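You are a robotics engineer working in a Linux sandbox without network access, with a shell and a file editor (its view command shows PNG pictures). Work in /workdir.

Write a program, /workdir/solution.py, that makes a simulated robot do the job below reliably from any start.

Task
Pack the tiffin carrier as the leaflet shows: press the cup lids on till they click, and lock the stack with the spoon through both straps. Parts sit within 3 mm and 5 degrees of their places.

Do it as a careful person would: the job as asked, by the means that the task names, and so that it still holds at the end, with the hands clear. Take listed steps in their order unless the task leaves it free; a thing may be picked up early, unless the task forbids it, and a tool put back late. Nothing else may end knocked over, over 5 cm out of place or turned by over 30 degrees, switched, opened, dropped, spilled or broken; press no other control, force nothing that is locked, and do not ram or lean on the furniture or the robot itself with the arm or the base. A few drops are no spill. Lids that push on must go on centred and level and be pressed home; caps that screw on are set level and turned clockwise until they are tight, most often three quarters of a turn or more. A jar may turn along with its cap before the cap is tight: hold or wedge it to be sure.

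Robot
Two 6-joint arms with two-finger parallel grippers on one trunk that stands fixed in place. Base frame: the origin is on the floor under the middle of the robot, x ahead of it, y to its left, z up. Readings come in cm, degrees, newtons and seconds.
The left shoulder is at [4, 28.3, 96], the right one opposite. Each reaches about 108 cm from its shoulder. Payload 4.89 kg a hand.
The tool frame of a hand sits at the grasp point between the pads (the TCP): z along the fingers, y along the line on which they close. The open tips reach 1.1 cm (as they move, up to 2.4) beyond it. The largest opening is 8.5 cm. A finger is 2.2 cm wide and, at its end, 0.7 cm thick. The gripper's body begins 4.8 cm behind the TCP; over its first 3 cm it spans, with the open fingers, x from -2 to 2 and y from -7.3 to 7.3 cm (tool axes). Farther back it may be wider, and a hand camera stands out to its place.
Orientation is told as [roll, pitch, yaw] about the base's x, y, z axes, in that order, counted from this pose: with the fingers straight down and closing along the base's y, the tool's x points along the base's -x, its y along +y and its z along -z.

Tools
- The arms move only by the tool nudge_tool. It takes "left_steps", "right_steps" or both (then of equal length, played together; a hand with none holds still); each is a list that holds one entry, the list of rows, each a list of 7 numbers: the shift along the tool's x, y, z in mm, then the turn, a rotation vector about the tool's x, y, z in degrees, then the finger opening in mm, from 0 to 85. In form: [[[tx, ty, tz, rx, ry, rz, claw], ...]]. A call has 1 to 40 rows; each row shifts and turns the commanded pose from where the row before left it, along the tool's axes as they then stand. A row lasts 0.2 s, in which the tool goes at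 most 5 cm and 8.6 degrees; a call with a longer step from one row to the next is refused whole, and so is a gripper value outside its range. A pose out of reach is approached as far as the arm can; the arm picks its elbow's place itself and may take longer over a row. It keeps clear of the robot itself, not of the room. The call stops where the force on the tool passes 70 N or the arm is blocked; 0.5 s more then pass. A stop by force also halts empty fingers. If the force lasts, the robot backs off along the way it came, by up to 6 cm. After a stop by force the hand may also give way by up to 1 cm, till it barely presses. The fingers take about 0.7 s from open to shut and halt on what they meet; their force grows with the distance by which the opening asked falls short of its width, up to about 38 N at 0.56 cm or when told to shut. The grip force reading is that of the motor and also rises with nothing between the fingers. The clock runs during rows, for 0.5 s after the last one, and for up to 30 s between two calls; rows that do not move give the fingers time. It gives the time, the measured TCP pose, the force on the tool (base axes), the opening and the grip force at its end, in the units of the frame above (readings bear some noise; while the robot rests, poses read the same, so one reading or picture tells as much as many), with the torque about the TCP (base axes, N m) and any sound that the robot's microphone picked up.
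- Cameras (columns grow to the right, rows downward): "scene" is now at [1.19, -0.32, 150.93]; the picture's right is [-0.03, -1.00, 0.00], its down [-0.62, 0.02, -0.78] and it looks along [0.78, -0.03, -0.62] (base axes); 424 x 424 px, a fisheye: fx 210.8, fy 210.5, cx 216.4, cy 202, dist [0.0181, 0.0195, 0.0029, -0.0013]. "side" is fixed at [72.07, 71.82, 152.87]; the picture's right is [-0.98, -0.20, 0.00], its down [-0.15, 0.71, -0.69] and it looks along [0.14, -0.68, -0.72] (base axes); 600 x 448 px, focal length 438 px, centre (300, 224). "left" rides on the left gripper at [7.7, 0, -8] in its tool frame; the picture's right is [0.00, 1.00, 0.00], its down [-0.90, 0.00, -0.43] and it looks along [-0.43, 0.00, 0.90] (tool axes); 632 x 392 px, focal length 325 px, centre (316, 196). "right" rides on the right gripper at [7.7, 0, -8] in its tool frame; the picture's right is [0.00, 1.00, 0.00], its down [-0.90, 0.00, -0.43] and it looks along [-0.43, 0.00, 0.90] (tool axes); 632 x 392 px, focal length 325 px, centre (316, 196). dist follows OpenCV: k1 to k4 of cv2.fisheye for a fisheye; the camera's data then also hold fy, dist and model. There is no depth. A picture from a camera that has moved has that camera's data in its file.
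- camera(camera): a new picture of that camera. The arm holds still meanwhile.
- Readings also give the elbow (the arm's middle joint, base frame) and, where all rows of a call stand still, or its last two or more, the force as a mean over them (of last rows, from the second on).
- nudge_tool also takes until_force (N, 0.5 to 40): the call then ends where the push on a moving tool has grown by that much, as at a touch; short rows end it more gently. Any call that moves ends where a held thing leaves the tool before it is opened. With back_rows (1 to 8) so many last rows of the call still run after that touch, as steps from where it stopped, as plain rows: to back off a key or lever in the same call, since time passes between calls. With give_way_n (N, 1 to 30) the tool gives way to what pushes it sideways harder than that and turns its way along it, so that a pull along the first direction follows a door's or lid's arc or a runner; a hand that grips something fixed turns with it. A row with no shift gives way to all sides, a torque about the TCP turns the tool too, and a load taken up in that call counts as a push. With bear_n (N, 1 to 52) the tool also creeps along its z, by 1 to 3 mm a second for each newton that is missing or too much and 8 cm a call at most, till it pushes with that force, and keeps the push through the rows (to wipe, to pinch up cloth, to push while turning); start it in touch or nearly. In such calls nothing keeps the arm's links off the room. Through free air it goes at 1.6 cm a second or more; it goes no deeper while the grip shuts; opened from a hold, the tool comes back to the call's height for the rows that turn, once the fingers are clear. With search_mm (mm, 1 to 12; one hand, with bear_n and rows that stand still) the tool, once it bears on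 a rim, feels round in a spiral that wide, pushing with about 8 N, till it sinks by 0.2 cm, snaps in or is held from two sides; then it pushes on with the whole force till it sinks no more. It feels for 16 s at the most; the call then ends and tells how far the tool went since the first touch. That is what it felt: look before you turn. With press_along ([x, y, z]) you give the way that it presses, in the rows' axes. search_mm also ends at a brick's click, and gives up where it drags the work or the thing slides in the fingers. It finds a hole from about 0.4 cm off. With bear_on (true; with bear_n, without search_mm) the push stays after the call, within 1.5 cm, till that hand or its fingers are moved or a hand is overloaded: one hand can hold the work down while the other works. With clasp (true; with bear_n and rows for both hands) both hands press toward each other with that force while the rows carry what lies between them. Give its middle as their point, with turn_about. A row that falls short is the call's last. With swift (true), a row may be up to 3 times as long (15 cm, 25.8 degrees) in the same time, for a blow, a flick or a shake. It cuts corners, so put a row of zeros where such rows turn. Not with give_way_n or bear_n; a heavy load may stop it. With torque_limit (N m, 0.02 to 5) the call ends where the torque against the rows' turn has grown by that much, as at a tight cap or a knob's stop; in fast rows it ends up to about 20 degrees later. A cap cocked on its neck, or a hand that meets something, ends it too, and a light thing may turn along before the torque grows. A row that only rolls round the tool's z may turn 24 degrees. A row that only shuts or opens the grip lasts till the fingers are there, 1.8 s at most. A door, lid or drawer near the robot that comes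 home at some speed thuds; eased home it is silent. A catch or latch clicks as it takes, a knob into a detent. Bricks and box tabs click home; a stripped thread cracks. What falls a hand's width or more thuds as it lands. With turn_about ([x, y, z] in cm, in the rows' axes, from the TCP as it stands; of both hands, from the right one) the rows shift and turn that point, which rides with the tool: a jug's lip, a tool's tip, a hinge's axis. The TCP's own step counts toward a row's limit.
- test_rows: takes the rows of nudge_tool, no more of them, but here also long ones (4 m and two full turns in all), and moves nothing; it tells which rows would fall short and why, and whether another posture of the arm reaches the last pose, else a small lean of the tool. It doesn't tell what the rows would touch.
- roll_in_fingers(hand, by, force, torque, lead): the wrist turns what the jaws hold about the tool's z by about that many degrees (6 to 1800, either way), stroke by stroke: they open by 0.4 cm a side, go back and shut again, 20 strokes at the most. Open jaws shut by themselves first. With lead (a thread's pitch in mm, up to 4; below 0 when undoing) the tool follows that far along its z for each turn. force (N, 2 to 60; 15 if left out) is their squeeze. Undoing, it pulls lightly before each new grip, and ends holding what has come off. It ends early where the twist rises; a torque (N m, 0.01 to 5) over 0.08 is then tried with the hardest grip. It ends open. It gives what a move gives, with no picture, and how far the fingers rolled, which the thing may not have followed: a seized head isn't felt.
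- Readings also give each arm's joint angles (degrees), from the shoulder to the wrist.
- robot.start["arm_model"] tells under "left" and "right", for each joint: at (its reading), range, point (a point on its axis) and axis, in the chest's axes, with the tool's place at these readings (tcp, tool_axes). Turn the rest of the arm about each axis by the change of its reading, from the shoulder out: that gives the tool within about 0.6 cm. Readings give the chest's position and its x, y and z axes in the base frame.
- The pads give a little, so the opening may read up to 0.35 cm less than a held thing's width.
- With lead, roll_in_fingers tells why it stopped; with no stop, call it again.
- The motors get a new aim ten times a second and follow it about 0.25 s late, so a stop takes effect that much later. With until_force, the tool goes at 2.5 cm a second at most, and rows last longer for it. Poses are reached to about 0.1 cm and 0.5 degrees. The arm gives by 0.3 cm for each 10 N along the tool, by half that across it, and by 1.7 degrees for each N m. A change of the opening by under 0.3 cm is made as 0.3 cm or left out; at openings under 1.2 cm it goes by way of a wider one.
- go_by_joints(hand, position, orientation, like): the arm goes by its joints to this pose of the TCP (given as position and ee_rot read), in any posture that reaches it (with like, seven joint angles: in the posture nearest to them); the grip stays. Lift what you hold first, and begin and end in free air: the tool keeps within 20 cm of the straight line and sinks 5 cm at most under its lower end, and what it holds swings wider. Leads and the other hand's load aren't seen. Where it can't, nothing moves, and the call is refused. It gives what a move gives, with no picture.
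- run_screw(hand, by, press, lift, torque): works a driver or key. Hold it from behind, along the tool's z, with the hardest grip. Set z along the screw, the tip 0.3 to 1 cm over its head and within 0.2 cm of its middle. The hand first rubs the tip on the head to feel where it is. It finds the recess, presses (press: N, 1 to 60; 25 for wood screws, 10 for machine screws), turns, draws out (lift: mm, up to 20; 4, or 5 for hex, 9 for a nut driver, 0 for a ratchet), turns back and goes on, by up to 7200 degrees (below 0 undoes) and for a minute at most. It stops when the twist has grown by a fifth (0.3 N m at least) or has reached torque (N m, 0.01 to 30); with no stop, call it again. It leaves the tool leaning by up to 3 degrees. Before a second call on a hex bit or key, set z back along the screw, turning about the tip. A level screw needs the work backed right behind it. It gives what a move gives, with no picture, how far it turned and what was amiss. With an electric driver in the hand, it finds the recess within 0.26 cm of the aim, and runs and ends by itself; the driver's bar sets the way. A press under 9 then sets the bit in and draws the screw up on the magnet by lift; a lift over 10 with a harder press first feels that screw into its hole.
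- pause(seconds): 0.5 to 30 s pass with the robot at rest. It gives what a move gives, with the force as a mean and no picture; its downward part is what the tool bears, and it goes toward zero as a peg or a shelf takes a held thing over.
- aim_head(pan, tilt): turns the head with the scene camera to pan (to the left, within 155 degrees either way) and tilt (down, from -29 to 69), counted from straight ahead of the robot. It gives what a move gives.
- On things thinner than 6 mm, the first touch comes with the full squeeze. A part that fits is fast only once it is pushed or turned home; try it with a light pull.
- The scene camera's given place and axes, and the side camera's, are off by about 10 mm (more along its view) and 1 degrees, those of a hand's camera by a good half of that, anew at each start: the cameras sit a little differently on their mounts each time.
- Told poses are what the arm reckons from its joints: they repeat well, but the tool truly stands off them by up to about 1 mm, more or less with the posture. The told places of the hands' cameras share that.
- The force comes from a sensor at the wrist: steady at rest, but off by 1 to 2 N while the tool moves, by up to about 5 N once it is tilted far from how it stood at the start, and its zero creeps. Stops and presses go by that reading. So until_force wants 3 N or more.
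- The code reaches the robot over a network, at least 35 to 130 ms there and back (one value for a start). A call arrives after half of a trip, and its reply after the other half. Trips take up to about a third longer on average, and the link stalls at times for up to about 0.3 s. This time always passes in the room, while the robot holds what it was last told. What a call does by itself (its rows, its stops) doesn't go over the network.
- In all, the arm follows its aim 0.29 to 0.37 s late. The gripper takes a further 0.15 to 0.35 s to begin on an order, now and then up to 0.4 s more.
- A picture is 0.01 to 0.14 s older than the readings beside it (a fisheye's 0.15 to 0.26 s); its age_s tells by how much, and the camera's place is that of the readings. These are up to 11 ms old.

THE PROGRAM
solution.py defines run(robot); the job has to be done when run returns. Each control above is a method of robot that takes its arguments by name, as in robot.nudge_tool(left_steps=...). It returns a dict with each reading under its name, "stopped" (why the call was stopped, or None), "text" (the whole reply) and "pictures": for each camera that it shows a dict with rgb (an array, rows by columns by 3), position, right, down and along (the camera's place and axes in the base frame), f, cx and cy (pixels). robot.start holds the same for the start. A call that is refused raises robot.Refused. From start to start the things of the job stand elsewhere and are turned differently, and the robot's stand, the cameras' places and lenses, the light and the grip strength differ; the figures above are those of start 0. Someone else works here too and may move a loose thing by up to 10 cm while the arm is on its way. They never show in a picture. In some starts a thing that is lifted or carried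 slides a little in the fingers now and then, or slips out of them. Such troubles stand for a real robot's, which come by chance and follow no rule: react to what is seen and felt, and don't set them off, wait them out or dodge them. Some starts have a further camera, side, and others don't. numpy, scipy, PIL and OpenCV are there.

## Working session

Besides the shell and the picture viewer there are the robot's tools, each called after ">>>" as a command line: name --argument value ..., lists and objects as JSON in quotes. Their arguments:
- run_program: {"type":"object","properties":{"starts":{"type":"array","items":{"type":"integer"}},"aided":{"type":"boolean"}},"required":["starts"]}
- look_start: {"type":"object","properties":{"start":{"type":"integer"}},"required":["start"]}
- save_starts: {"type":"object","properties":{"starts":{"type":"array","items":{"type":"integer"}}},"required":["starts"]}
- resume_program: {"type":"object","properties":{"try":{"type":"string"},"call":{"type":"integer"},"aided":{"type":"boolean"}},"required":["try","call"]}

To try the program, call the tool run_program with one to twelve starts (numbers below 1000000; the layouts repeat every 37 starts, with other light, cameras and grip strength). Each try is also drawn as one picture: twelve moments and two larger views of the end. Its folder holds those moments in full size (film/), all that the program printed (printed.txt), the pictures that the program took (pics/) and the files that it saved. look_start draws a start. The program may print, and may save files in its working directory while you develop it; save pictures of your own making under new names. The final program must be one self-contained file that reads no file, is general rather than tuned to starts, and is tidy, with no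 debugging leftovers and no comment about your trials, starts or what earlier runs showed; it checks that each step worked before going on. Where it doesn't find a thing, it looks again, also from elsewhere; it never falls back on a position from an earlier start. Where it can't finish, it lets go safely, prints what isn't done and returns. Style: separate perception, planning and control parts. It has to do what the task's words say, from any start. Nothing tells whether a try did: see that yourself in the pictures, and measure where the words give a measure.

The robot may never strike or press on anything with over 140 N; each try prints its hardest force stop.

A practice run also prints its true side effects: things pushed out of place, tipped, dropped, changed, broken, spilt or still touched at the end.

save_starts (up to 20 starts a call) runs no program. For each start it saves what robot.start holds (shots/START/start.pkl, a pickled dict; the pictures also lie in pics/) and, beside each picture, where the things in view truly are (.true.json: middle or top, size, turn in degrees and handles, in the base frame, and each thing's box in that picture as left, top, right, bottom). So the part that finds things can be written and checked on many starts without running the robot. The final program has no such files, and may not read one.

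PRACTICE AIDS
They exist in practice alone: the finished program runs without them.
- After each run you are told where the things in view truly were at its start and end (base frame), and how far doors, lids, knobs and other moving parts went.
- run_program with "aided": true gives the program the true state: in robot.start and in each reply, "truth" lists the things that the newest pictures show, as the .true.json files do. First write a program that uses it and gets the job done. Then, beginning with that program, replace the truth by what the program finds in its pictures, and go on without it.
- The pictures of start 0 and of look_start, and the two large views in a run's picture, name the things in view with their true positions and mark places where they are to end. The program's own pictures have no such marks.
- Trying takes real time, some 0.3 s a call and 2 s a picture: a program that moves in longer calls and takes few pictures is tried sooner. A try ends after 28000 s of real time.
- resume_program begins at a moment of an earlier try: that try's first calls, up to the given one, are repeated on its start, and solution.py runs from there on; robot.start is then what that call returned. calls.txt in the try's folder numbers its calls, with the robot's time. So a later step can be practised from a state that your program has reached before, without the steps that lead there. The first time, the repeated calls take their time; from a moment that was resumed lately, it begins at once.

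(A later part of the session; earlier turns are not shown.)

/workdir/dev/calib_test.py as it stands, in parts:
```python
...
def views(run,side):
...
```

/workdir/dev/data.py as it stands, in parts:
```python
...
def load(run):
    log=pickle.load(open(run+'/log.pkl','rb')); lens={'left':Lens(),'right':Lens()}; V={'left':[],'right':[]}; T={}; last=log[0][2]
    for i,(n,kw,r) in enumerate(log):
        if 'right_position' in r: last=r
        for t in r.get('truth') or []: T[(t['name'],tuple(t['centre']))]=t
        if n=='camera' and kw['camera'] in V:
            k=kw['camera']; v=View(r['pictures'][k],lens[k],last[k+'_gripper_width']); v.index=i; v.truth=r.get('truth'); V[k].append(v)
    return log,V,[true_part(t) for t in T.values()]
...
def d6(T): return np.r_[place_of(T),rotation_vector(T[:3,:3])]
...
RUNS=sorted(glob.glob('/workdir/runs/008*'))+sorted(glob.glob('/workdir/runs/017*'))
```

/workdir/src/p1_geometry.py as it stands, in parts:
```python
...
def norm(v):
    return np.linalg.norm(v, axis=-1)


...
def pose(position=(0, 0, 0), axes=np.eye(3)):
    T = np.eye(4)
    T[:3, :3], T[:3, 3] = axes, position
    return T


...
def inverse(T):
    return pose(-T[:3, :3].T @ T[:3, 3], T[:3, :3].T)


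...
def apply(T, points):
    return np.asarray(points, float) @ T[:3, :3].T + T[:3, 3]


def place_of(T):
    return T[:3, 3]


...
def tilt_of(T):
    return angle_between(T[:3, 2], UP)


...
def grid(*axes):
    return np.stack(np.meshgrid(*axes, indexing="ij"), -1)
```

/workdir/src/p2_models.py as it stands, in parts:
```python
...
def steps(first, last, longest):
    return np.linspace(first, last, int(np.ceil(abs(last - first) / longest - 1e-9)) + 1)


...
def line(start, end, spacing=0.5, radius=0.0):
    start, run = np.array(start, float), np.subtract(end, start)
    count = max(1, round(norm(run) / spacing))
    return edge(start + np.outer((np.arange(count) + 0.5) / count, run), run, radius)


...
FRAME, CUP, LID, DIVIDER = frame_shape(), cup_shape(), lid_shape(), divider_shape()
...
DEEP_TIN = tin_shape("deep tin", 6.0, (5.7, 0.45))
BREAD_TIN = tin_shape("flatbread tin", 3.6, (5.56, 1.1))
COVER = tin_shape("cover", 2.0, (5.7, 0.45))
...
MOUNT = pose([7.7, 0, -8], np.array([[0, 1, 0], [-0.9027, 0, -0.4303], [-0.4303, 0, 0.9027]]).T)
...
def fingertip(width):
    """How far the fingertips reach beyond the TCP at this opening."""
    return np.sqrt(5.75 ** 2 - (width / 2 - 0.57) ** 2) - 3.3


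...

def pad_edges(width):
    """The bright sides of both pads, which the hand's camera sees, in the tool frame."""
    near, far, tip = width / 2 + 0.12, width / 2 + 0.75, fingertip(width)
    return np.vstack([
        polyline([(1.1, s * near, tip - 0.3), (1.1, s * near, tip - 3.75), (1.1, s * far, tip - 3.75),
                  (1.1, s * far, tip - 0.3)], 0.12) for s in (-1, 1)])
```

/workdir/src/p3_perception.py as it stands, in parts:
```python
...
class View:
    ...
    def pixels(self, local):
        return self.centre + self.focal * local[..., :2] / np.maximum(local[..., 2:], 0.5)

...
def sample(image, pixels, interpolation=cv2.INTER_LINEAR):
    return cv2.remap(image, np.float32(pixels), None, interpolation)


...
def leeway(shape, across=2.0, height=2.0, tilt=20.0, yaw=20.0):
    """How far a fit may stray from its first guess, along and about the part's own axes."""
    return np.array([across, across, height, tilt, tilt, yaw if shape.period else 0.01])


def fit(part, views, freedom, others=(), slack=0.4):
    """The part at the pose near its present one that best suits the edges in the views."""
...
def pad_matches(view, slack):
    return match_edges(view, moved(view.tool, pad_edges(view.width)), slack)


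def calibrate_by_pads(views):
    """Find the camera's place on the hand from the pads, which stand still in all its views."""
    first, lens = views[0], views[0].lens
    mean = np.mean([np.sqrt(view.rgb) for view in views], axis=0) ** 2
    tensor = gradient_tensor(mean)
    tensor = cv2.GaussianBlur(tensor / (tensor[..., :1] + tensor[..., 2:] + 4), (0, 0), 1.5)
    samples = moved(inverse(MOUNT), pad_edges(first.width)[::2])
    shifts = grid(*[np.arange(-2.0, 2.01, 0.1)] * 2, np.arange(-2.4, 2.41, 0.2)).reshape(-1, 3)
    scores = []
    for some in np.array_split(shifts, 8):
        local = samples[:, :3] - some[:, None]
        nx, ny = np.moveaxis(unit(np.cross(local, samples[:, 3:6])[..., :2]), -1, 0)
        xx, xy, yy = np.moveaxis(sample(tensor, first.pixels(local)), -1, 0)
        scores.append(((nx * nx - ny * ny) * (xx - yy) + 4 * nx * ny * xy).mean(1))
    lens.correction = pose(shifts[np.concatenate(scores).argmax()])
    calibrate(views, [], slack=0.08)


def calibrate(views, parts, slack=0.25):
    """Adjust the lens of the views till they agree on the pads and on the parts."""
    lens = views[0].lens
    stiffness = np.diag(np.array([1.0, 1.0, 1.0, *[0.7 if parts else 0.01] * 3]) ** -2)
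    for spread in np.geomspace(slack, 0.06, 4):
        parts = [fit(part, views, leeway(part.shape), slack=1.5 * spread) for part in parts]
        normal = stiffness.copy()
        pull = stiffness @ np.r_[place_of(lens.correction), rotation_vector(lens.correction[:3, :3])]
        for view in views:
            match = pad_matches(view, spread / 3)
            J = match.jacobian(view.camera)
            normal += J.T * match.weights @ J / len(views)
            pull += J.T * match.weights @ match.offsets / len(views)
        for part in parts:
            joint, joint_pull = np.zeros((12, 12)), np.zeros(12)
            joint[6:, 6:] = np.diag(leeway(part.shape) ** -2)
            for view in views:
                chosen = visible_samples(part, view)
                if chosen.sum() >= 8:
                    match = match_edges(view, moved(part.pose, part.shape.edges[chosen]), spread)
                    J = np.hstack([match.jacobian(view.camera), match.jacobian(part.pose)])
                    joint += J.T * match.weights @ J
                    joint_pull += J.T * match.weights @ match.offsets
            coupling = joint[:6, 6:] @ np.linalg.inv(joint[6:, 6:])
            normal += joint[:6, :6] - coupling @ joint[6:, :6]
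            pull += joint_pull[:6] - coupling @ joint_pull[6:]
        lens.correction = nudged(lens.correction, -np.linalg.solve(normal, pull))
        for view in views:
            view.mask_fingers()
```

>>> run_program --starts '[2,3,4,5,6,7,8,10,11,12,18,21]' --aided true

```text
start 2: the program ran to its end; ended at 58 s after 36 calls; force stops 0; side effects: none; picture: runs/018_start2/film.png
truly, at the start (base frame, cm): tiffin frame middle [83.4, 4.6, 83.2], turned -35.0 degrees; deep tiffin tin middle [74.0, 25.7, 78.6], turned 56.0 degrees; tiffin cover middle [76.0, 44.1, 76.6], turned 105.0 degrees; flatbread tin middle [97.0, 45.5, 77.4], turned -163.0 degrees; relish cup middle [69.8, -32.1, 77.1], turned -130.0 degrees; tiffin divider middle [87.5, -46.4, 76.5], turned -138.0 degrees; fried dumpling middle [77.0, -41.2, 77.4], turned -85.0 degrees; relish cup middle [71.0, -24.3, 77.1], turned 90.0 degrees; deep tiffin tin middle [92.0, 27.5, 78.6], turned 101.0 degrees; fried dumpling middle [85.9, -22.8, 77.4], turned 130.0 degrees; tiffin handle middle [92.5, -21.5, 79.1], turned -90.0 degrees; relish cup middle [69.8, -41.9, 77.1], turned -97.0 degrees; fried dumpling middle [84.8, -15.8, 77.4], turned 3.0 degrees; locking spoon middle [98.3, -25.0, 76.7], turned -90.0 degrees; relish cup lid middle [78.7, -16.5, 76.7], turned 90.0 degrees; relish cup lid middle [78.7, -24.3, 76.7], turned 90.0 degrees
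truly, at the end (base frame, cm): tiffin frame middle [83.4, 4.6, 83.2], turned -35.0 degrees; deep tiffin tin middle [74.0, 25.7, 78.6], turned 56.0 degrees; tiffin cover middle [76.0, 44.1, 76.6], turned 105.0 degrees; flatbread tin middle [97.0, 45.5, 77.4], turned -163.0 degrees; relish cup middle [69.8, -32.1, 77.1], turned -130.0 degrees; tiffin divider middle [87.5, -46.4, 76.5], turned -138.0 degrees; fried dumpling middle [77.0, -41.2, 77.4], turned -85.0 degrees; relish cup middle [71.0, -24.3, 77.1], turned 90.0 degrees; deep tiffin tin middle [92.0, 27.5, 78.6], turned 101.0 degrees; fried dumpling middle [85.9, -22.8, 77.4], turned 130.0 degrees; tiffin handle middle [92.5, -21.5, 79.1], turned -90.0 degrees; relish cup middle [69.8, -41.9, 77.1], turned -97.0 degrees; fried dumpling middle [84.8, -15.8, 77.4], turned 3.0 degrees; locking spoon middle [98.3, -25.0, 76.7], turned -90.0 degrees; relish cup lid middle [78.7, -16.5, 76.7], turned 90.0 degrees; relish cup lid middle [78.7, -24.3, 76.7], turned 90.0 degrees

start 3: the program ran to its end; ended at 59 s after 36 calls; force stops 0; side effects: none; picture: runs/018_start3/film.png
truly, at the start (base frame, cm): tiffin frame middle [77.9, -7.8, 83.2], turned -35.0 degrees; deep tiffin tin middle [65.4, 11.5, 78.6], turned -168.0 degrees; tiffin cover middle [66.2, 28.5, 76.6], turned 175.0 degrees; flatbread tin middle [83.8, 40.9, 77.3], turned 44.0 degrees; relish cup middle [65.3, -38.7, 77.1], turned 18.0 degrees; tiffin divider middle [80.5, -47.3, 77.4], turned -7.0 degrees; fried dumpling middle [80.8, -21.6, 77.4], turned 90.0 degrees; relish cup middle [65.9, -29.9, 77.1], turned 90.0 degrees; deep tiffin tin middle [82.9, 15.8, 78.6], turned -130.0 degrees; fried dumpling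 middle [80.8, -28.4, 77.4], turned 130.0 degrees; tiffin handle middle [87.4, -27.1, 79.1], turned -90.0 degrees; relish cup middle [64.8, -47.7, 77.1], turned -10.0 degrees; fried dumpling middle [93.0, -47.5, 77.4], turned -60.0 degrees; locking spoon middle [93.2, -30.5, 76.7], turned -90.0 degrees; relish cup lid middle [73.6, -22.1, 76.7], turned 90.0 degrees; relish cup lid middle [73.6, -29.9, 76.7], turned 90.0 degrees
truly, at the end (base frame, cm): tiffin frame middle [77.9, -7.8, 83.2], turned -35.0 degrees; deep tiffin tin middle [65.4, 11.5, 78.6], turned -168.0 degrees; tiffin cover middle [66.2, 28.5, 76.6], turned 175.0 degrees; flatbread tin middle [83.8, 40.9, 77.3], turned 44.0 degrees; relish cup middle [65.3, -38.7, 77.1], turned 18.0 degrees; tiffin divider middle [80.5, -47.3, 77.4], turned -7.0 degrees; fried dumpling middle [80.8, -21.6, 77.4], turned 90.0 degrees; relish cup middle [65.9, -29.9, 77.1], turned 90.0 degrees; deep tiffin tin middle [82.9, 15.8, 78.6], turned -130.0 degrees; fried dumpling middle [80.8, -28.4, 77.4], turned 130.0 degrees; tiffin handle middle [87.4, -27.1, 79.1], turned -90.0 degrees; relish cup middle [64.8, -47.7, 77.1], turned -10.0 degrees; fried dumpling middle [93.0, -47.5, 77.4], turned -60.0 degrees; locking spoon middle [93.2, -30.5, 76.7], turned -90.0 degrees; relish cup lid middle [73.6, -22.1, 76.7], turned 90.0 degrees; relish cup lid middle [73.6, -29.9, 76.7], turned 90.0 degrees

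start 4: the program ran to its end; ended at 57 s after 36 calls; force stops 0; side effects: none; picture: runs/018_start4/film.png
truly, at the start (base frame, cm): tiffin frame middle [88.1, -3.3, 83.2], turned -159.0 degrees; deep tiffin tin middle [64.6, 11.1, 78.6], turned 64.0 degrees; tiffin cover middle [67.0, 39.9, 76.4], turned -11.0 degrees; flatbread tin middle [89.7, 35.5, 77.4], turned -143.0 degrees; relish cup middle [66.0, -21.5, 77.1], turned 90.0 degrees; tiffin divider middle [73.1, -47.9, 77.4], turned -140.0 degrees; fried dumpling middle [88.8, -47.6, 77.4], turned -110.0 degrees; relish cup middle [66.0, -29.3, 77.1], turned 90.0 degrees; deep tiffin tin middle [86.8, 15.4, 78.6], turned 88.0 degrees; fried dumpling middle [80.9, -27.8, 77.4], turned 130.0 degrees; tiffin handle middle [87.5, -26.5, 79.1], turned -90.0 degrees; relish cup middle [66.0, -37.1, 77.1], turned 90.0 degrees; fried dumpling middle [87.2, -40.6, 77.4], turned 117.0 degrees; locking spoon middle [93.3, -29.9, 76.7], turned -90.0 degrees; relish cup lid middle [80.9, -17.1, 76.0], turned -9.0 degrees; relish cup lid middle [73.7, -29.3, 76.7], turned 90.0 degrees
truly, at the end (base frame, cm): tiffin frame middle [88.1, -3.3, 83.2], turned -159.0 degrees; deep tiffin tin middle [64.6, 11.1, 78.6], turned 64.0 degrees; tiffin cover middle [67.0, 39.9, 76.4], turned -11.0 degrees; flatbread tin middle [89.7, 35.5, 77.4], turned -143.0 degrees; relish cup middle [66.0, -21.5, 77.1], turned 90.0 degrees; tiffin divider middle [73.1, -47.9, 77.4], turned -140.0 degrees; fried dumpling middle [88.8, -47.6, 77.4], turned -110.0 degrees; relish cup middle [66.0, -29.3, 77.1], turned 90.0 degrees; deep tiffin tin middle [86.8, 15.4, 78.6], turned 88.0 degrees; fried dumpling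 middle [80.9, -27.8, 77.4], turned 130.0 degrees; tiffin handle middle [87.5, -26.5, 79.1], turned -90.0 degrees; relish cup middle [66.0, -37.1, 77.1], turned 90.0 degrees; fried dumpling middle [87.2, -40.6, 77.4], turned 117.0 degrees; locking spoon middle [93.3, -29.9, 76.7], turned -90.0 degrees; relish cup lid middle [80.9, -17.1, 76.0], turned -9.0 degrees; relish cup lid middle [73.7, -29.3, 76.7], turned 90.0 degrees

start 5: the program ran to its end; ended at 58 s after 36 calls; force stops 0; side effects: none; picture: runs/018_start5/film.png
truly, at the start (base frame, cm): tiffin frame middle [86.7, -4.2, 83.2], turned -108.0 degrees; deep tiffin tin middle [65.9, 19.6, 78.6], turned -114.0 degrees; tiffin cover middle [69.2, 40.1, 76.6], turned 123.0 degrees; flatbread tin middle [88.9, 42.0, 77.4], turned -161.0 degrees; relish cup middle [65.0, -22.1, 77.1], turned -62.0 degrees; tiffin divider middle [88.2, -47.2, 77.4], turned -174.0 degrees; fried dumpling middle [74.2, -21.0, 77.4], turned -81.0 degrees; relish cup middle [65.9, -28.9, 77.1], turned 90.0 degrees; deep tiffin tin middle [83.0, 17.6, 78.6], turned -179.0 degrees; fried dumpling middle [80.3, -21.7, 77.4], turned -69.0 degrees; tiffin handle middle [87.4, -26.0, 79.1], turned -90.0 degrees; relish cup middle [69.0, -36.7, 77.1], turned -80.0 degrees; fried dumpling middle [75.8, -39.7, 77.4], turned 66.0 degrees; locking spoon middle [93.2, -29.4, 76.7], turned -90.0 degrees; relish cup lid middle [64.9, -43.1, 76.7], turned -89.0 degrees; relish cup lid middle [73.0, -29.8, 76.7], turned 180.0 degrees
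truly, at the end (base frame, cm): tiffin frame middle [86.7, -4.2, 83.2], turned -108.0 degrees; deep tiffin tin middle [65.9, 19.6, 78.6], turned -114.0 degrees; tiffin cover middle [69.2, 40.1, 76.6], turned 123.0 degrees; flatbread tin middle [88.9, 42.0, 77.4], turned -161.0 degrees; relish cup middle [65.0, -22.1, 77.1], turned -62.0 degrees; tiffin divider middle [88.2, -47.2, 77.4], turned -174.0 degrees; fried dumpling middle [74.2, -21.0, 77.4], turned -81.0 degrees; relish cup middle [65.9, -28.9, 77.1], turned 90.0 degrees; deep tiffin tin middle [83.0, 17.6, 78.6], turned -179.0 degrees; fried dumpling middle [80.3, -21.7, 77.4], turned -69.0 degrees; tiffin handle middle [87.4, -26.0, 79.1], turned -90.0 degrees; relish cup middle [69.0, -36.7, 77.1], turned -80.0 degrees; fried dumpling middle [75.8, -39.7, 77.4], turned 66.0 degrees; locking spoon middle [93.2, -29.4, 76.7], turned -90.0 degrees; relish cup lid middle [64.9, -43.1, 76.7], turned -89.0 degrees; relish cup lid middle [73.0, -29.8, 76.7], turned 180.0 degrees

start 6: the program ran to its end; ended at 56 s after 36 calls; force stops 0; side effects: none; picture: runs/018_start6/film.png
truly, at the start (base frame, cm): tiffin frame middle [75.9, -6.5, 83.2], turned -54.0 degrees; deep tiffin tin middle [69.5, 13.8, 78.6], turned 151.0 degrees; tiffin cover middle [65.5, 41.8, 76.6], turned -159.0 degrees; flatbread tin middle [83.3, 42.0, 77.4], turned -164.0 degrees; relish cup middle [64.9, -21.5, 77.1], turned 91.0 degrees; tiffin divider middle [83.9, -41.1, 77.4], turned 1.0 degrees; fried dumpling middle [79.8, -20.8, 77.4], turned 91.0 degrees; relish cup middle [65.0, -29.3, 77.1], turned 91.0 degrees; deep tiffin tin middle [85.6, 11.8, 78.3], turned -179.0 degrees; fried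 dumpling middle [79.9, -27.6, 77.4], turned 131.0 degrees; tiffin handle middle [86.5, -26.2, 79.1], turned -89.0 degrees; relish cup middle [70.7, -38.1, 77.1], turned 33.0 degrees; fried dumpling middle [80.0, -34.4, 77.4], turned 171.0 degrees; locking spoon middle [92.3, -29.6, 76.7], turned -89.0 degrees; relish cup lid middle [72.6, -21.4, 76.7], turned 91.0 degrees; relish cup lid middle [72.7, -29.2, 76.7], turned 91.0 degrees
truly, at the end (base frame, cm): tiffin frame middle [75.9, -6.5, 83.2], turned -54.0 degrees; deep tiffin tin middle [69.5, 13.8, 78.6], turned 151.0 degrees; tiffin cover middle [65.5, 41.8, 76.6], turned -159.0 degrees; flatbread tin middle [83.3, 42.0, 77.4], turned -164.0 degrees; relish cup middle [64.9, -21.5, 77.1], turned 91.0 degrees; tiffin divider middle [83.9, -41.1, 77.4], turned 1.0 degrees; fried dumpling middle [79.8, -20.8, 77.4], turned 91.0 degrees; relish cup middle [65.0, -29.3, 77.1], turned 91.0 degrees; deep tiffin tin middle [85.6, 11.8, 78.3], turned -179.0 degrees; fried dumpling middle [79.9, -27.6, 77.4], turned 131.0 degrees; tiffin handle middle [86.5, -26.2, 79.1], turned -89.0 degrees; relish cup middle [70.7, -38.1, 77.1], turned 33.0 degrees; fried dumpling middle [80.0, -34.4, 77.4], turned 171.0 degrees; locking spoon middle [92.3, -29.6, 76.7], turned -89.0 degrees; relish cup lid middle [72.6, -21.4, 76.7], turned 91.0 degrees; relish cup lid middle [72.7, -29.2, 76.7], turned 91.0 degrees

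start 7: the program ran to its end; ended at 57 s after 36 calls; force stops 0; side effects: none; picture: runs/018_start7/film.png
truly, at the start (base frame, cm): tiffin frame middle [79.2, -4.4, 83.2], turned -62.0 degrees; deep tiffin tin middle [68.9, 16.8, 78.6], turned -158.0 degrees; tiffin cover middle [67.4, 41.5, 76.6], turned 173.0 degrees; flatbread tin middle [87.3, 38.1, 77.4], turned 34.0 degrees; relish cup middle [66.0, -21.5, 77.1], turned 90.0 degrees; tiffin divider middle [84.7, -41.3, 77.4], turned 0.0 degrees; fried dumpling middle [82.0, -25.2, 77.4], turned 14.0 degrees; relish cup middle [64.9, -44.1, 77.1], turned 87.0 degrees; deep tiffin tin middle [85.6, 20.4, 78.6], turned 93.0 degrees; fried dumpling middle [66.7, -30.0, 77.4], turned 33.0 degrees; tiffin handle middle [87.5, -26.5, 79.1], turned -90.0 degrees; relish cup middle [72.0, -40.5, 77.1], turned -61.0 degrees; fried dumpling middle [80.9, -34.6, 77.4], turned 170.0 degrees; locking spoon middle [93.3, -29.9, 76.7], turned -90.0 degrees; relish cup lid middle [75.9, -17.6, 76.3], turned -129.0 degrees; relish cup lid middle [73.7, -29.3, 76.7], turned 90.0 degrees
truly, at the end (base frame, cm): tiffin frame middle [79.2, -4.4, 83.2], turned -62.0 degrees; deep tiffin tin middle [68.9, 16.8, 78.6], turned -158.0 degrees; tiffin cover middle [67.4, 41.5, 76.6], turned 173.0 degrees; flatbread tin middle [87.3, 38.1, 77.4], turned 34.0 degrees; relish cup middle [66.0, -21.5, 77.1], turned 90.0 degrees; tiffin divider middle [84.7, -41.3, 77.4], turned 0.0 degrees; fried dumpling middle [82.0, -25.2, 77.4], turned 14.0 degrees; relish cup middle [64.9, -44.1, 77.1], turned 87.0 degrees; deep tiffin tin middle [85.6, 20.4, 78.6], turned 93.0 degrees; fried dumpling middle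 [66.7, -30.0, 77.4], turned 33.0 degrees; tiffin handle middle [87.5, -26.5, 79.1], turned -90.0 degrees; relish cup middle [72.0, -40.5, 77.1], turned -61.0 degrees; fried dumpling middle [80.9, -34.6, 77.4], turned 170.0 degrees; locking spoon middle [93.3, -29.9, 76.7], turned -90.0 degrees; relish cup lid middle [75.9, -17.6, 76.3], turned -129.0 degrees; relish cup lid middle [73.7, -29.3, 76.7], turned 90.0 degrees

start 8: the program ran to its end; ended at 57 s after 36 calls; force stops 0; side effects: none; picture: runs/018_start8/film.png
truly, at the start (base frame, cm): tiffin frame middle [72.3, -2.3, 83.2], turned 4.0 degrees; deep tiffin tin middle [71.5, 19.0, 78.6], turned 89.0 degrees; tiffin cover middle [65.0, 38.0, 76.6], turned -55.0 degrees; flatbread tin middle [87.4, 34.4, 77.4], turned 89.0 degrees; relish cup middle [66.0, -21.5, 77.1], turned 90.0 degrees; tiffin divider middle [85.6, -49.5, 77.4], turned -173.0 degrees; fried dumpling middle [80.9, -21.0, 77.4], turned 90.0 degrees; relish cup middle [66.0, -29.3, 77.1], turned 90.0 degrees; deep tiffin tin middle [87.1, 18.8, 78.6], turned 89.0 degrees; fried dumpling middle [80.7, -34.8, 77.4], turned 167.0 degrees; tiffin handle middle [87.5, -26.5, 79.1], turned -90.0 degrees; relish cup middle [74.6, -49.8, 76.5], turned 170.0 degrees; fried dumpling middle [65.5, -38.9, 77.4], turned 53.0 degrees; locking spoon middle [93.3, -29.9, 76.7], turned -90.0 degrees; relish cup lid middle [74.2, -19.3, 76.7], turned -43.0 degrees; relish cup lid middle [73.7, -29.3, 76.7], turned 90.0 degrees
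truly, at the end (base frame, cm): tiffin frame middle [72.3, -2.3, 83.2], turned 4.0 degrees; deep tiffin tin middle [71.5, 19.0, 78.6], turned 89.0 degrees; tiffin cover middle [65.0, 38.0, 76.6], turned -55.0 degrees; flatbread tin middle [87.4, 34.4, 77.4], turned 89.0 degrees; relish cup middle [66.0, -21.5, 77.1], turned 90.0 degrees; tiffin divider middle [85.6, -49.5, 77.4], turned -173.0 degrees; fried dumpling middle [80.9, -21.0, 77.4], turned 90.0 degrees; relish cup middle [66.0, -29.3, 77.1], turned 90.0 degrees; deep tiffin tin middle [87.1, 18.8, 78.6], turned 89.0 degrees; fried dumpling middle [80.7, -34.8, 77.4], turned 167.0 degrees; tiffin handle middle [87.5, -26.5, 79.1], turned -90.0 degrees; relish cup middle [74.6, -49.8, 76.5], turned 170.0 degrees; fried dumpling middle [65.5, -38.9, 77.4], turned 53.0 degrees; locking spoon middle [93.3, -29.9, 76.7], turned -90.0 degrees; relish cup lid middle [74.2, -19.3, 76.7], turned -43.0 degrees; relish cup lid middle [73.7, -29.3, 76.7], turned 90.0 degrees

start 10: the program ran to its end; ended at 56 s after 36 calls; force stops 0; side effects: none; picture: runs/018_start10/film.png
truly, at the start (base frame, cm): tiffin frame middle [84.9, -2.6, 83.2], turned 122.0 degrees; deep tiffin tin middle [66.3, 14.7, 78.6], turned -172.0 degrees; tiffin cover middle [67.8, 33.1, 76.6], turned 49.0 degrees; flatbread tin middle [86.6, 41.1, 77.4], turned -43.0 degrees; relish cup middle [67.0, -20.5, 77.1], turned -164.0 degrees; tiffin divider middle [88.2, -50.8, 76.6], turned 123.0 degrees; fried dumpling middle [80.9, -21.0, 77.4], turned 90.0 degrees; relish cup middle [64.5, -32.7, 77.1], turned -177.0 degrees; deep tiffin tin middle [86.4, 19.2, 78.6], turned 91.0 degrees; fried dumpling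 middle [80.9, -27.8, 77.4], turned 130.0 degrees; tiffin handle middle [87.5, -26.5, 79.1], turned -90.0 degrees; relish cup middle [64.8, -42.7, 77.1], turned -146.0 degrees; fried dumpling middle [74.0, -36.3, 77.4], turned -59.0 degrees; locking spoon middle [93.3, -30.0, 76.7], turned -90.0 degrees; relish cup lid middle [74.3, -17.2, 76.0], turned -77.0 degrees; relish cup lid middle [73.7, -29.3, 76.7], turned 90.0 degrees
truly, at the end (base frame, cm): tiffin frame middle [84.9, -2.6, 83.2], turned 122.0 degrees; deep tiffin tin middle [66.3, 14.7, 78.6], turned -172.0 degrees; tiffin cover middle [67.8, 33.1, 76.6], turned 49.0 degrees; flatbread tin middle [86.6, 41.1, 77.4], turned -43.0 degrees; relish cup middle [67.0, -20.5, 77.1], turned -164.0 degrees; tiffin divider middle [88.2, -50.8, 76.6], turned 123.0 degrees; fried dumpling middle [80.9, -21.0, 77.4], turned 90.0 degrees; relish cup middle [64.5, -32.7, 77.1], turned -177.0 degrees; deep tiffin tin middle [86.4, 19.2, 78.6], turned 91.0 degrees; fried dumpling middle [80.9, -27.8, 77.4], turned 130.0 degrees; tiffin handle middle [87.5, -26.5, 79.1], turned -90.0 degrees; relish cup middle [64.8, -42.7, 77.1], turned -146.0 degrees; fried dumpling middle [74.0, -36.3, 77.4], turned -59.0 degrees; locking spoon middle [93.3, -30.0, 76.7], turned -90.0 degrees; relish cup lid middle [74.3, -17.2, 76.0], turned -77.0 degrees; relish cup lid middle [73.7, -29.3, 76.7], turned 90.0 degrees

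start 11: the program ran to its end; ended at 56 s after 36 calls; force stops 0; side effects: none; picture: runs/018_start11/film.png
truly, at the start (base frame, cm): tiffin frame middle [77.2, -4.2, 83.2], turned 178.0 degrees; deep tiffin tin middle [68.1, 16.8, 78.6], turned -148.0 degrees; tiffin cover middle [68.4, 41.1, 76.6], turned 17.0 degrees; flatbread tin middle [93.8, 42.5, 77.2], turned 160.0 degrees; relish cup middle [66.0, -21.5, 77.1], turned 90.0 degrees; tiffin divider middle [78.4, -48.2, 77.6], turned 44.0 degrees; fried dumpling middle [80.9, -21.0, 77.4], turned 90.0 degrees; relish cup middle [66.1, -45.9, 77.1], turned 132.0 degrees; deep tiffin tin middle [85.1, 12.2, 78.6], turned 166.0 degrees; fried dumpling middle [80.9, -27.8, 77.4], turned 130.0 degrees; tiffin handle middle [87.5, -26.5, 79.1], turned -90.0 degrees; relish cup middle [64.6, -37.8, 77.1], turned 94.0 degrees; fried dumpling middle [89.6, -46.0, 77.4], turned 52.0 degrees; locking spoon middle [93.3, -30.0, 76.7], turned -90.0 degrees; relish cup lid middle [73.7, -21.5, 76.7], turned 90.0 degrees; relish cup lid middle [71.3, -28.9, 76.7], turned 127.0 degrees
truly, at the end (base frame, cm): tiffin frame middle [77.2, -4.2, 83.2], turned 178.0 degrees; deep tiffin tin middle [68.1, 16.8, 78.6], turned -148.0 degrees; tiffin cover middle [68.4, 41.1, 76.6], turned 17.0 degrees; flatbread tin middle [93.8, 42.5, 77.2], turned 160.0 degrees; relish cup middle [66.0, -21.5, 77.1], turned 90.0 degrees; tiffin divider middle [78.4, -48.2, 77.6], turned 44.0 degrees; fried dumpling middle [80.9, -21.0, 77.4], turned 90.0 degrees; relish cup middle [66.1, -45.9, 77.1], turned 132.0 degrees; deep tiffin tin middle [85.1, 12.2, 78.6], turned 166.0 degrees; fried dumpling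 middle [80.9, -27.8, 77.4], turned 130.0 degrees; tiffin handle middle [87.5, -26.5, 79.1], turned -90.0 degrees; relish cup middle [64.6, -37.8, 77.1], turned 94.0 degrees; fried dumpling middle [89.6, -46.0, 77.4], turned 52.0 degrees; locking spoon middle [93.3, -30.0, 76.7], turned -90.0 degrees; relish cup lid middle [73.7, -21.5, 76.7], turned 90.0 degrees; relish cup lid middle [71.3, -28.9, 76.7], turned 127.0 degrees

start 12: the program ran to its end; ended at 56 s after 36 calls; force stops 0; side effects: none; picture: runs/018_start12/film.png
truly, at the start (base frame, cm): tiffin frame middle [84.8, -9.9, 83.2], turned -60.0 degrees; deep tiffin tin middle [76.4, 14.8, 78.6], turned 89.0 degrees; tiffin cover middle [79.1, 31.1, 76.6], turned -104.0 degrees; flatbread tin middle [99.4, 37.6, 77.3], turned 126.0 degrees; relish cup middle [69.8, -23.9, 77.1], turned 89.0 degrees; tiffin divider middle [93.4, -51.8, 77.4], turned -11.0 degrees; fried dumpling middle [84.7, -23.7, 77.4], turned 89.0 degrees; relish cup middle [69.7, -31.7, 77.1], turned 89.0 degrees; deep tiffin tin middle [92.3, 8.0, 78.6], turned -178.0 degrees; fried dumpling middle [84.8, -32.7, 77.4], turned -8.0 degrees; tiffin handle middle [91.2, -29.3, 79.1], turned -91.0 degrees; relish cup middle [69.5, -39.5, 77.1], turned 89.0 degrees; fried dumpling middle [76.3, -31.2, 77.4], turned -169.0 degrees; locking spoon middle [97.0, -32.8, 76.7], turned -91.0 degrees; relish cup lid middle [77.5, -24.1, 76.7], turned 89.0 degrees; relish cup lid middle [74.1, -47.4, 76.7], turned 127.0 degrees
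truly, at the end (base frame, cm): tiffin frame middle [84.8, -9.9, 83.2], turned -60.0 degrees; deep tiffin tin middle [76.4, 14.8, 78.6], turned 89.0 degrees; tiffin cover middle [79.1, 31.1, 76.6], turned -104.0 degrees; flatbread tin middle [99.4, 37.6, 77.3], turned 126.0 degrees; relish cup middle [69.8, -23.9, 77.1], turned 89.0 degrees; tiffin divider middle [93.4, -51.8, 77.4], turned -11.0 degrees; fried dumpling middle [84.7, -23.7, 77.4], turned 89.0 degrees; relish cup middle [69.7, -31.7, 77.1], turned 89.0 degrees; deep tiffin tin middle [92.3, 8.0, 78.6], turned -178.0 degrees; fried dumpling middle [84.8, -32.7, 77.4], turned -8.0 degrees; tiffin handle middle [91.2, -29.3, 79.1], turned -91.0 degrees; relish cup middle [69.5, -39.5, 77.1], turned 89.0 degrees; fried dumpling middle [76.3, -31.2, 77.4], turned -169.0 degrees; locking spoon middle [97.0, -32.8, 76.7], turned -91.0 degrees; relish cup lid middle [77.5, -24.1, 76.7], turned 89.0 degrees; relish cup lid middle [74.1, -47.4, 76.7], turned 127.0 degrees

start 18: the program ran to its end; ended at 58 s after 36 calls; force stops 0; side effects: none; picture: runs/018_start18/film.png
truly, at the start (base frame, cm): tiffin frame middle [76.4, -14.5, 83.2], turned 103.0 degrees; deep tiffin tin middle [70.2, 9.2, 78.6], turned 147.0 degrees; tiffin cover middle [68.8, 32.5, 76.4], turned 168.0 degrees; flatbread tin middle [92.4, 30.4, 77.4], turned -61.0 degrees; relish cup middle [65.6, -30.5, 77.1], turned -108.0 degrees; tiffin divider middle [77.3, -57.8, 77.4], turned -144.0 degrees; fried dumpling middle [80.9, -31.0, 77.4], turned 90.0 degrees; relish cup middle [66.0, -39.3, 77.1], turned 90.0 degrees; deep tiffin tin middle [87.3, 8.7, 78.6], turned 90.0 degrees; fried dumpling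 middle [80.9, -37.8, 77.4], turned 130.0 degrees; tiffin handle middle [87.5, -36.5, 79.1], turned -90.0 degrees; relish cup middle [65.0, -48.8, 77.1], turned 179.0 degrees; fried dumpling middle [94.3, -55.1, 77.4], turned -141.0 degrees; locking spoon middle [93.3, -39.9, 76.7], turned -90.0 degrees; relish cup lid middle [74.0, -27.6, 76.2], turned 137.0 degrees; relish cup lid middle [66.1, -56.6, 76.7], turned -158.0 degrees
truly, at the end (base frame, cm): tiffin frame middle [76.4, -14.5, 83.2], turned 103.0 degrees; deep tiffin tin middle [70.2, 9.2, 78.6], turned 147.0 degrees; flatbread tin middle [92.4, 30.4, 77.4], turned -61.0 degrees; relish cup middle [65.6, -30.5, 77.1], turned -108.0 degrees; tiffin divider middle [77.3, -57.8, 77.4], turned -144.0 degrees; fried dumpling middle [80.9, -31.0, 77.4], turned 90.0 degrees; relish cup middle [66.0, -39.3, 77.1], turned 90.0 degrees; deep tiffin tin middle [87.3, 8.7, 78.6], turned 90.0 degrees; fried dumpling middle [80.9, -37.8, 77.4], turned 130.0 degrees; tiffin handle middle [87.5, -36.5, 79.1], turned -90.0 degrees; relish cup middle [65.0, -48.8, 77.1], turned 179.0 degrees; fried dumpling middle [94.3, -55.1, 77.4], turned -141.0 degrees; locking spoon middle [93.3, -39.9, 76.7], turned -90.0 degrees; relish cup lid middle [74.0, -27.6, 76.2], turned 137.0 degrees; relish cup lid middle [66.1, -56.6, 76.7], turned -158.0 degrees; relish cup lid middle [73.7, -47.1, 76.7], turned 90.0 degrees

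start 21: the program ran to its end; ended at 57 s after 36 calls; force stops 0; side effects: none; picture: runs/018_start21/film.png
truly, at the start (base frame, cm): tiffin frame middle [79.7, -9.8, 83.2], turned -127.0 degrees; deep tiffin tin middle [69.5, 11.7, 78.6], turned -77.0 degrees; tiffin cover middle [66.5, 35.5, 76.6], turned -28.0 degrees; flatbread tin middle [91.8, 35.4, 77.4], turned -96.0 degrees; relish cup middle [71.2, -41.7, 77.1], turned 162.0 degrees; tiffin divider middle [76.7, -55.3, 76.5], turned -90.0 degrees; fried dumpling middle [80.9, -26.0, 77.4], turned 90.0 degrees; relish cup middle [66.0, -34.3, 77.1], turned 90.0 degrees; deep tiffin tin middle [87.2, 16.4, 78.6], turned 5.0 degrees; fried dumpling middle [80.9, -32.8, 77.4], turned 130.0 degrees; tiffin handle middle [87.5, -31.5, 79.1], turned -90.0 degrees; relish cup middle [66.1, -52.6, 77.1], turned -132.0 degrees; fried dumpling middle [80.9, -39.6, 77.4], turned 170.0 degrees; locking spoon middle [93.3, -34.9, 76.7], turned -90.0 degrees; relish cup lid middle [73.7, -26.5, 76.7], turned 90.0 degrees; relish cup lid middle [73.7, -34.3, 76.7], turned 90.0 degrees
truly, at the end (base frame, cm): tiffin frame middle [79.7, -9.8, 83.2], turned -127.0 degrees; deep tiffin tin middle [69.5, 11.7, 78.6], turned -77.0 degrees; tiffin cover middle [66.5, 35.5, 76.6], turned -28.0 degrees; flatbread tin middle [91.8, 35.4, 77.4], turned -96.0 degrees; relish cup middle [71.2, -41.7, 77.1], turned 162.0 degrees; tiffin divider middle [76.7, -55.3, 76.5], turned -90.0 degrees; fried dumpling middle [80.9, -26.0, 77.4], turned 90.0 degrees; relish cup middle [66.0, -34.3, 77.1], turned 90.0 degrees; deep tiffin tin middle [87.2, 16.4, 78.6], turned 5.0 degrees; fried dumpling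 middle [80.9, -32.8, 77.4], turned 130.0 degrees; tiffin handle middle [87.5, -31.5, 79.1], turned -90.0 degrees; relish cup middle [66.1, -52.6, 77.1], turned -132.0 degrees; fried dumpling middle [80.9, -39.6, 77.4], turned 170.0 degrees; locking spoon middle [93.3, -34.9, 76.7], turned -90.0 degrees; relish cup lid middle [73.7, -26.5, 76.7], turned 90.0 degrees; relish cup lid middle [73.7, -34.3, 76.7], turned 90.0 degrees
```

```bash
cd /workdir; python - <<'EOF'
import cv2,glob,numpy as np
ims=[]
for r in sorted(glob.glob('runs/018*')):
    f=sorted(glob.glob(r+'/pics/*left.png'))[-1]; im=cv2.imread(f)[::-1,::-1][:300,70:570].astype(float)
    im=np.uint8(np.clip(im/np.percentile(im,99),0,1)**.8*255); im=cv2.resize(im,None,fx=.78,fy=.78,interpolation=cv2.INTER_AREA); cv2.putText(im,r[14:],(3,14),0,.5,(0,255,255)); ims.append(im)
cv2.imwrite('pics/m1.png',np.vstack([np.hstack(ims[i:i+4]) for i in range(0,12,4)]))
EOF
```

```text
(no output)
```

View /workdir/pics/m1.png

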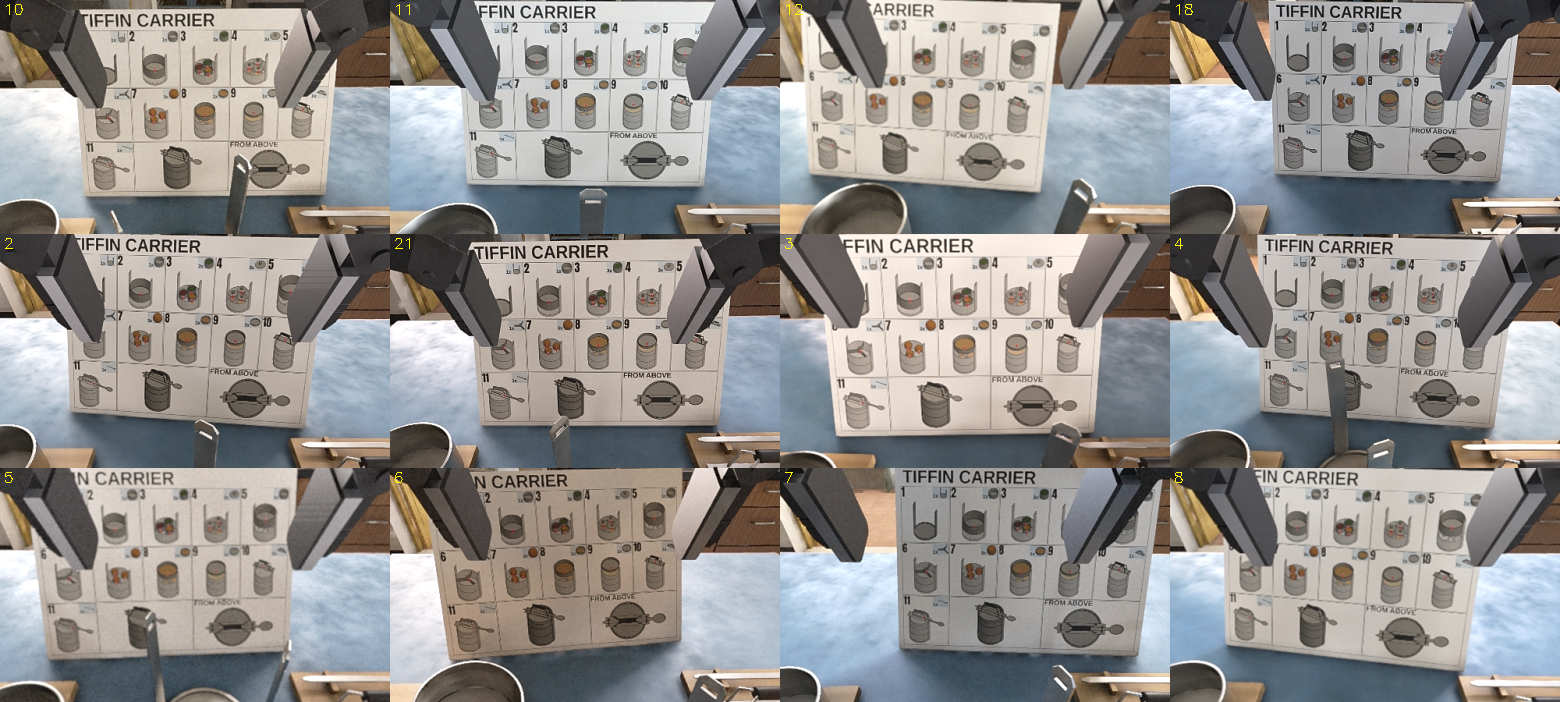

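```bash
cd /workdir; python - <<'EOF'
s=open('src/p2_models.py').read()
a=s.index('def pad_edges')
s=s[:a]+'''def pad_edges(width):
    """The edges of the bright strip on the side of each pad, which the hand's camera sees."""
    near, far = width / 2 + 0.16, width / 2 + 0.74
    root, end = fingertip(width) - 3.78, fingertip(width) - 0.33
    edges = []
    for s in (-1, 1):
        edges += [line((1.1, s * near, end), (1.1, s * near, root), 0.2),
                  line((1.1, s * (near + 0.1), root), (1.1, s * (far - 0.1), root), 0.025),
                  line((1.1, s * far, root), (1.1, s * far, end - 1), 0.2)]
        for samples in edges[-3:]:
            samples[:, 3:6] *= s  # the strip lies on the same side of every sample
    return np.vstack(edges)
'''
open('src/p2_models.py','w').write(s)
s=open('src/p3_perception.py').read()
a=s.index('def calibrate_by_pads'); b=s.index('def calibrate(views')
s=s[:a]+'''def calibrate_by_pads(views):
    """Find the camera's place on the hand from the pads, which stand still in all its views."""
    brightness = np.mean([np.log(view.rgb.sum(2) + 10) for view in views], axis=0)
    samples = pad_edges(views[0].width)[::2]
    inward = 0.08 * np.cross(X, samples[:, 3:6])
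    sides = [apply(inverse(MOUNT), samples[:, :3] + sign * inward) for sign in (1, -1)]
    shifts = grid(*[steps(-2.0, 2.0, 0.08)] * 2, steps(-2.4, 2.4, 0.1)).reshape(-1, 3)
    contrast = []
    for some in np.array_split(shifts, 8):
        inner, outer = (sample(brightness, views[0].pixels(side - some[:, None])) for side in sides)
        contrast.append(np.clip(inner - outer, -0.5, 0.5).mean(1) - inner.std(1))
    views[0].lens.correction = pose(shifts[np.concatenate(contrast).argmax()])
    calibrate(views, [], slack=0.12)


'''+s[b:]
open('src/p3_perception.py','w').write(s)
EOF
sed -i "s#^RUNS=.*#RUNS=sorted(glob.glob('/workdir/runs/017*'))+sorted(glob.glob('/workdir/runs/018*'))#" dev/data.py
cat > dev/t_calib.py <<'EOF'
exec(open('/workdir/dev/data.py').read())
E={}; R=[]
for run in RUNS:
    log,V,P=load(run)
    for k,W in V.items():
        if not W: continue
        calibrate_by_pads(W); a=d6(W[0].lens.correction)
        flat=[p for p in P if p.tilt<1 and p.shape in (CUP,LID,DEEP_TIN,BREAD_TIN,COVER,FRAME) and sum(norm(place_of(v.camera)-p.place)<46 for v in W)>=4]
        fits=[fit(p,W,leeway(p.shape)) for p in flat]
        calibrate(W,fits); fits=[fit(p,W,leeway(p.shape),slack=.2) for p in fits]
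        e=np.array([q.place-p.place for p,q in zip(flat,fits)])
        m=[pad_matches(v,.01) for v in W]; R.append(np.mean([x.offsets*(abs(x.offsets)<3) for x in m],0))
        print(run[14:].ljust(12),k[0],a[:3],d6(W[0].lens.correction),'pad %.2f'%np.mean([x.quality for x in m]),'err',e.mean(0),e.std(0),'sc %.2f'%np.mean([q.score for q in fits]))
        for p,q,x in zip(flat,fits,e): E.setdefault((k,p.shape.name),[]).append([*x,tilt_of(q.pose),q.score])
for k,e in sorted(E.items()): print(k,len(e),np.mean(e,0),np.std(e,0))
print(np.mean(R,0)[::3])
EOF
time python dev/t_calib.py
```

```text
017_start0   l [-0.1   0.29  0.1 ] [-0.03  0.26  0.11 -0.22 -0.31  0.2 ] pad 0.83 err [-0.12  0.04 -0.14] [0.12 0.05 0.07] sc 0.54
017_start0   r [ 0.18  0.55 -0.37] [ 0.2   0.56 -0.35  0.04 -0.06  0.15] pad 0.84 err [-0.02  0.    0.05] [0.02 0.02 0.02] sc 0.66
017_start1   r [-0.51  0.16 -1.3 ] [-0.51  0.15 -1.33 -0.19  0.21  0.21] pad 0.70 err [-0.06 -0.17 -0.33] [0.07 0.11 0.05] sc 0.54
017_start22  l [ 0.82  0.18 -0.36] [ 0.76  0.09 -0.31 -0.27  0.04 -0.6 ] pad 0.77 err [-0.01 -0.22  0.24] [0.05 0.06 0.02] sc 0.69
017_start22  r [-0.43  0.24  0.07] [-0.46  0.17  0.08 -0.47  0.2  -0.  ] pad 0.85 err [ 0.06 -0.04 -0.24] [0.06 0.06 0.04] sc 0.57
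018_start10  l [-0.08  0.08 -1.27] [-0.11  0.1  -1.23  0.01  0.2   0.16] pad 0.76 err [0.07 0.07 0.07] [0.07 0.05 0.03] sc 0.64
018_start10  r [ 0.15 -0.16  0.28] [ 0.21 -0.15  0.29  0.02 -0.26  0.17] pad 0.80 err [-0.06  0.01  0.05] [0.02 0.01 0.02] sc 0.70
018_start11  l [ 0.47 -0.    0.17] [ 0.48 -0.03  0.21 -0.27  0.    0.28] pad 0.72 err [-0.1  -0.05  0.12] [0.06 0.03 0.04] sc 0.71
018_start11  r [ 0.37  0.25 -0.09] [ 0.39  0.23 -0.06 -0.18 -0.2  -0.15] pad 0.77 err [ 0.01 -0.07  0.08] [0.01 0.02 0.01] sc 0.73
018_start12  l [ 0.11 -0.73 -0.84] [ 0.13 -0.78 -0.78 -0.19 -0.22 -0.21] pad 0.79 err [ 0.11  0.07 -0.22] [0.09 0.05 0.1 ] sc 0.54
018_start12  r [-0.32  0.18  0.14] [-0.24  0.21  0.15  0.16 -0.43  0.12] pad 0.75 err [0.01 0.07 0.  ] [0.04 0.04 0.03] sc 0.69
018_start18  l [-0.22 -0.32 -1.46] [-0.23 -0.35 -1.6   0.18 -0.16  0.1 ] pad 0.65 err [-0.07  0.09 -0.37] [0.05 0.07 0.07] sc 0.62
018_start18  r [-0.37  0.42  0.17] [-0.34  0.4   0.22  0.04 -0.31 -0.16] pad 0.68 err [-0.01  0.05 -0.1 ] [0.16 0.12 0.05] sc 0.43
018_start2   l [ 0.18  0.28 -0.11] [ 0.15  0.3  -0.09  0.05  0.12 -0.13] pad 0.75 err [ 0.03 -0.    0.08] [0.05 0.04 0.03] sc 0.69
018_start2   r [-0.29  0.02  1.08] [-0.29 -0.03  1.09 -0.39  0.06  0.03] pad 0.77 err [-0.11 -0.01 -0.02] [0.03 0.03 0.02] sc 0.68
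018_start21  l [ 0.08  0.27 -1.4 ] [ 0.13  0.29 -1.32  0.24  0.09  0.49] pad 0.61 err [ 0.02 -0.21 -0.02] [0.05 0.03 0.08] sc 0.60
018_start21  r [ 0.06 -0.13 -0.15] [ 0.1  -0.12 -0.17 -0.05 -0.04  0.32] pad 0.85 err [-0.01 -0.02 -0.04] [0.02 0.04 0.03] sc 0.64
018_start3   l [-0.27 -0.09  1.03] [-0.24 -0.14  1.04 -0.37 -0.11  0.23] pad 0.72 err [0.1  0.04 0.08] [0.04 0.05 0.08] sc 0.66
018_start3   r [-0.09 -0.02 -0.47] [-0.08  0.01 -0.55  0.17 -0.26 -0.17] pad 0.63 err [0.02 0.04 0.11] [0.14 0.1  0.1 ] sc 0.47
018_start4   l [0.17 0.54 0.07] [ 0.18  0.49  0.09 -0.34 -0.09 -0.02] pad 0.74 err [ 0.1  -0.01  0.12] [0.08 0.02 0.01] sc 0.66
018_start4   r [ 0.32  0.11 -0.21] [ 0.25  0.06 -0.22 -0.32  0.34 -0.23] pad 0.74 err [-0.04  0.19 -0.15] [0.03 0.06 0.05] sc 0.64
018_start5   l [0.04 0.08 0.25] [ 0.03  0.07  0.27 -0.13 -0.01 -0.09] pad 0.83 err [0.11 0.06 0.18] [0.05 0.02 0.04] sc 0.59
018_start5   r [-0.88 -0.66  0.3 ] [-0.89 -0.64  0.24 -0.04  0.1   0.02] pad 0.31 err [-0.17 -0.09 -0.53] [0.3  0.25 0.46] sc 0.18
018_start6   l [ 0.01 -0.46 -0.24] [ 0.08 -0.49 -0.2  -0.26 -0.18  0.41] pad 0.65 err [-0.06 -0.01 -0.37] [0.02 0.1  0.13] sc 0.54
018_start6   r [ 0.33  0.48 -1.55] [ 0.33  0.5  -1.49  0.13 -0.22 -0.24] pad 0.59 err [ 0.04  0.09 -0.07] [0.1  0.05 0.06] sc 0.53
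018_start7   l [-0.25 -0.13  0.61] [-0.31 -0.14  0.69 -0.25  0.05 -0.3 ] pad 0.63 err [-0.04 -0.16  0.03] [0.08 0.07 0.03] sc 0.66
018_start7   r [ 0.11 -0.   -0.71] [ 0.11 -0.03 -0.69 -0.23  0.11  0.15] pad 0.71 err [ 0.05  0.04 -0.08] [0.03 0.02 0.01] sc 0.68
018_start8   l [ 0.45 -0.05  0.25] [ 0.39 -0.04  0.25  0.07  0.25 -0.14] pad 0.80 err [-0.08  0.12  0.17] [0.05 0.04 0.02] sc 0.68
018_start8   r [ 0.23 -0.37  0.3 ] [ 0.28 -0.43  0.35 -0.26 -0.44 -0.17] pad 0.75 err [-0.05 -0.   -0.04] [0.02 0.01 0.01] sc 0.68
('left', 'cover') 8 [ 0.03 -0.01 -0.02  0.9   0.62] [0.12 0.11 0.11 0.86 0.05]
('left', 'deep tin') 27 [-0.03  0.    0.05  0.88  0.64] [0.09 0.11 0.17 0.31 0.05]
('left', 'flatbread tin') 9 [ 0.02 -0.   -0.01  0.54  0.63] [0.1  0.14 0.25 0.42 0.06]
('left', 'frame') 13 [ 0.03 -0.04 -0.05  0.26  0.61] [0.11 0.12 0.21 0.19 0.07]
('right', 'cover') 1 [ 0.06 -0.19 -0.23  2.26  0.55] [0. 0. 0. 0. 0.]
('right', 'cup') 43 [-0.05  0.01 -0.12  1.71  0.61] [0.14 0.09 0.25 1.87 0.15]
('right', 'deep tin') 2 [-0.06 -0.29 -0.29  0.55  0.55] [0.1  0.15 0.02 0.2  0.02]
('right', 'flatbread tin') 1 [ 0.   -0.12 -0.34  2.04  0.55] [0. 0. 0. 0. 0.]
('right', 'frame') 15 [-0.02  0.01 -0.05  0.23  0.58] [0.09 0.12 0.12 0.17 0.12]
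('right', 'lid') 26 [ 0.01 -0.01 -0.06  1.85  0.55] [0.08 0.14 0.18 3.84 0.15]
[-0.11 -0.38 -0.45 -0.49 -0.58 -0.61 -0.11 -0.09 -0.1  -0.08 -0.06 -1.17 -1.08 -0.97 -0.94 -0.34 -0.35 -0.36 -0.37 -0.4  -0.41  0.1   0.14  0.11  0.1   0.07 -1.32 -1.24 -1.11 -1.  ]
real	0m37.928s
user	0m38.381s
sys	0m0.340s
```

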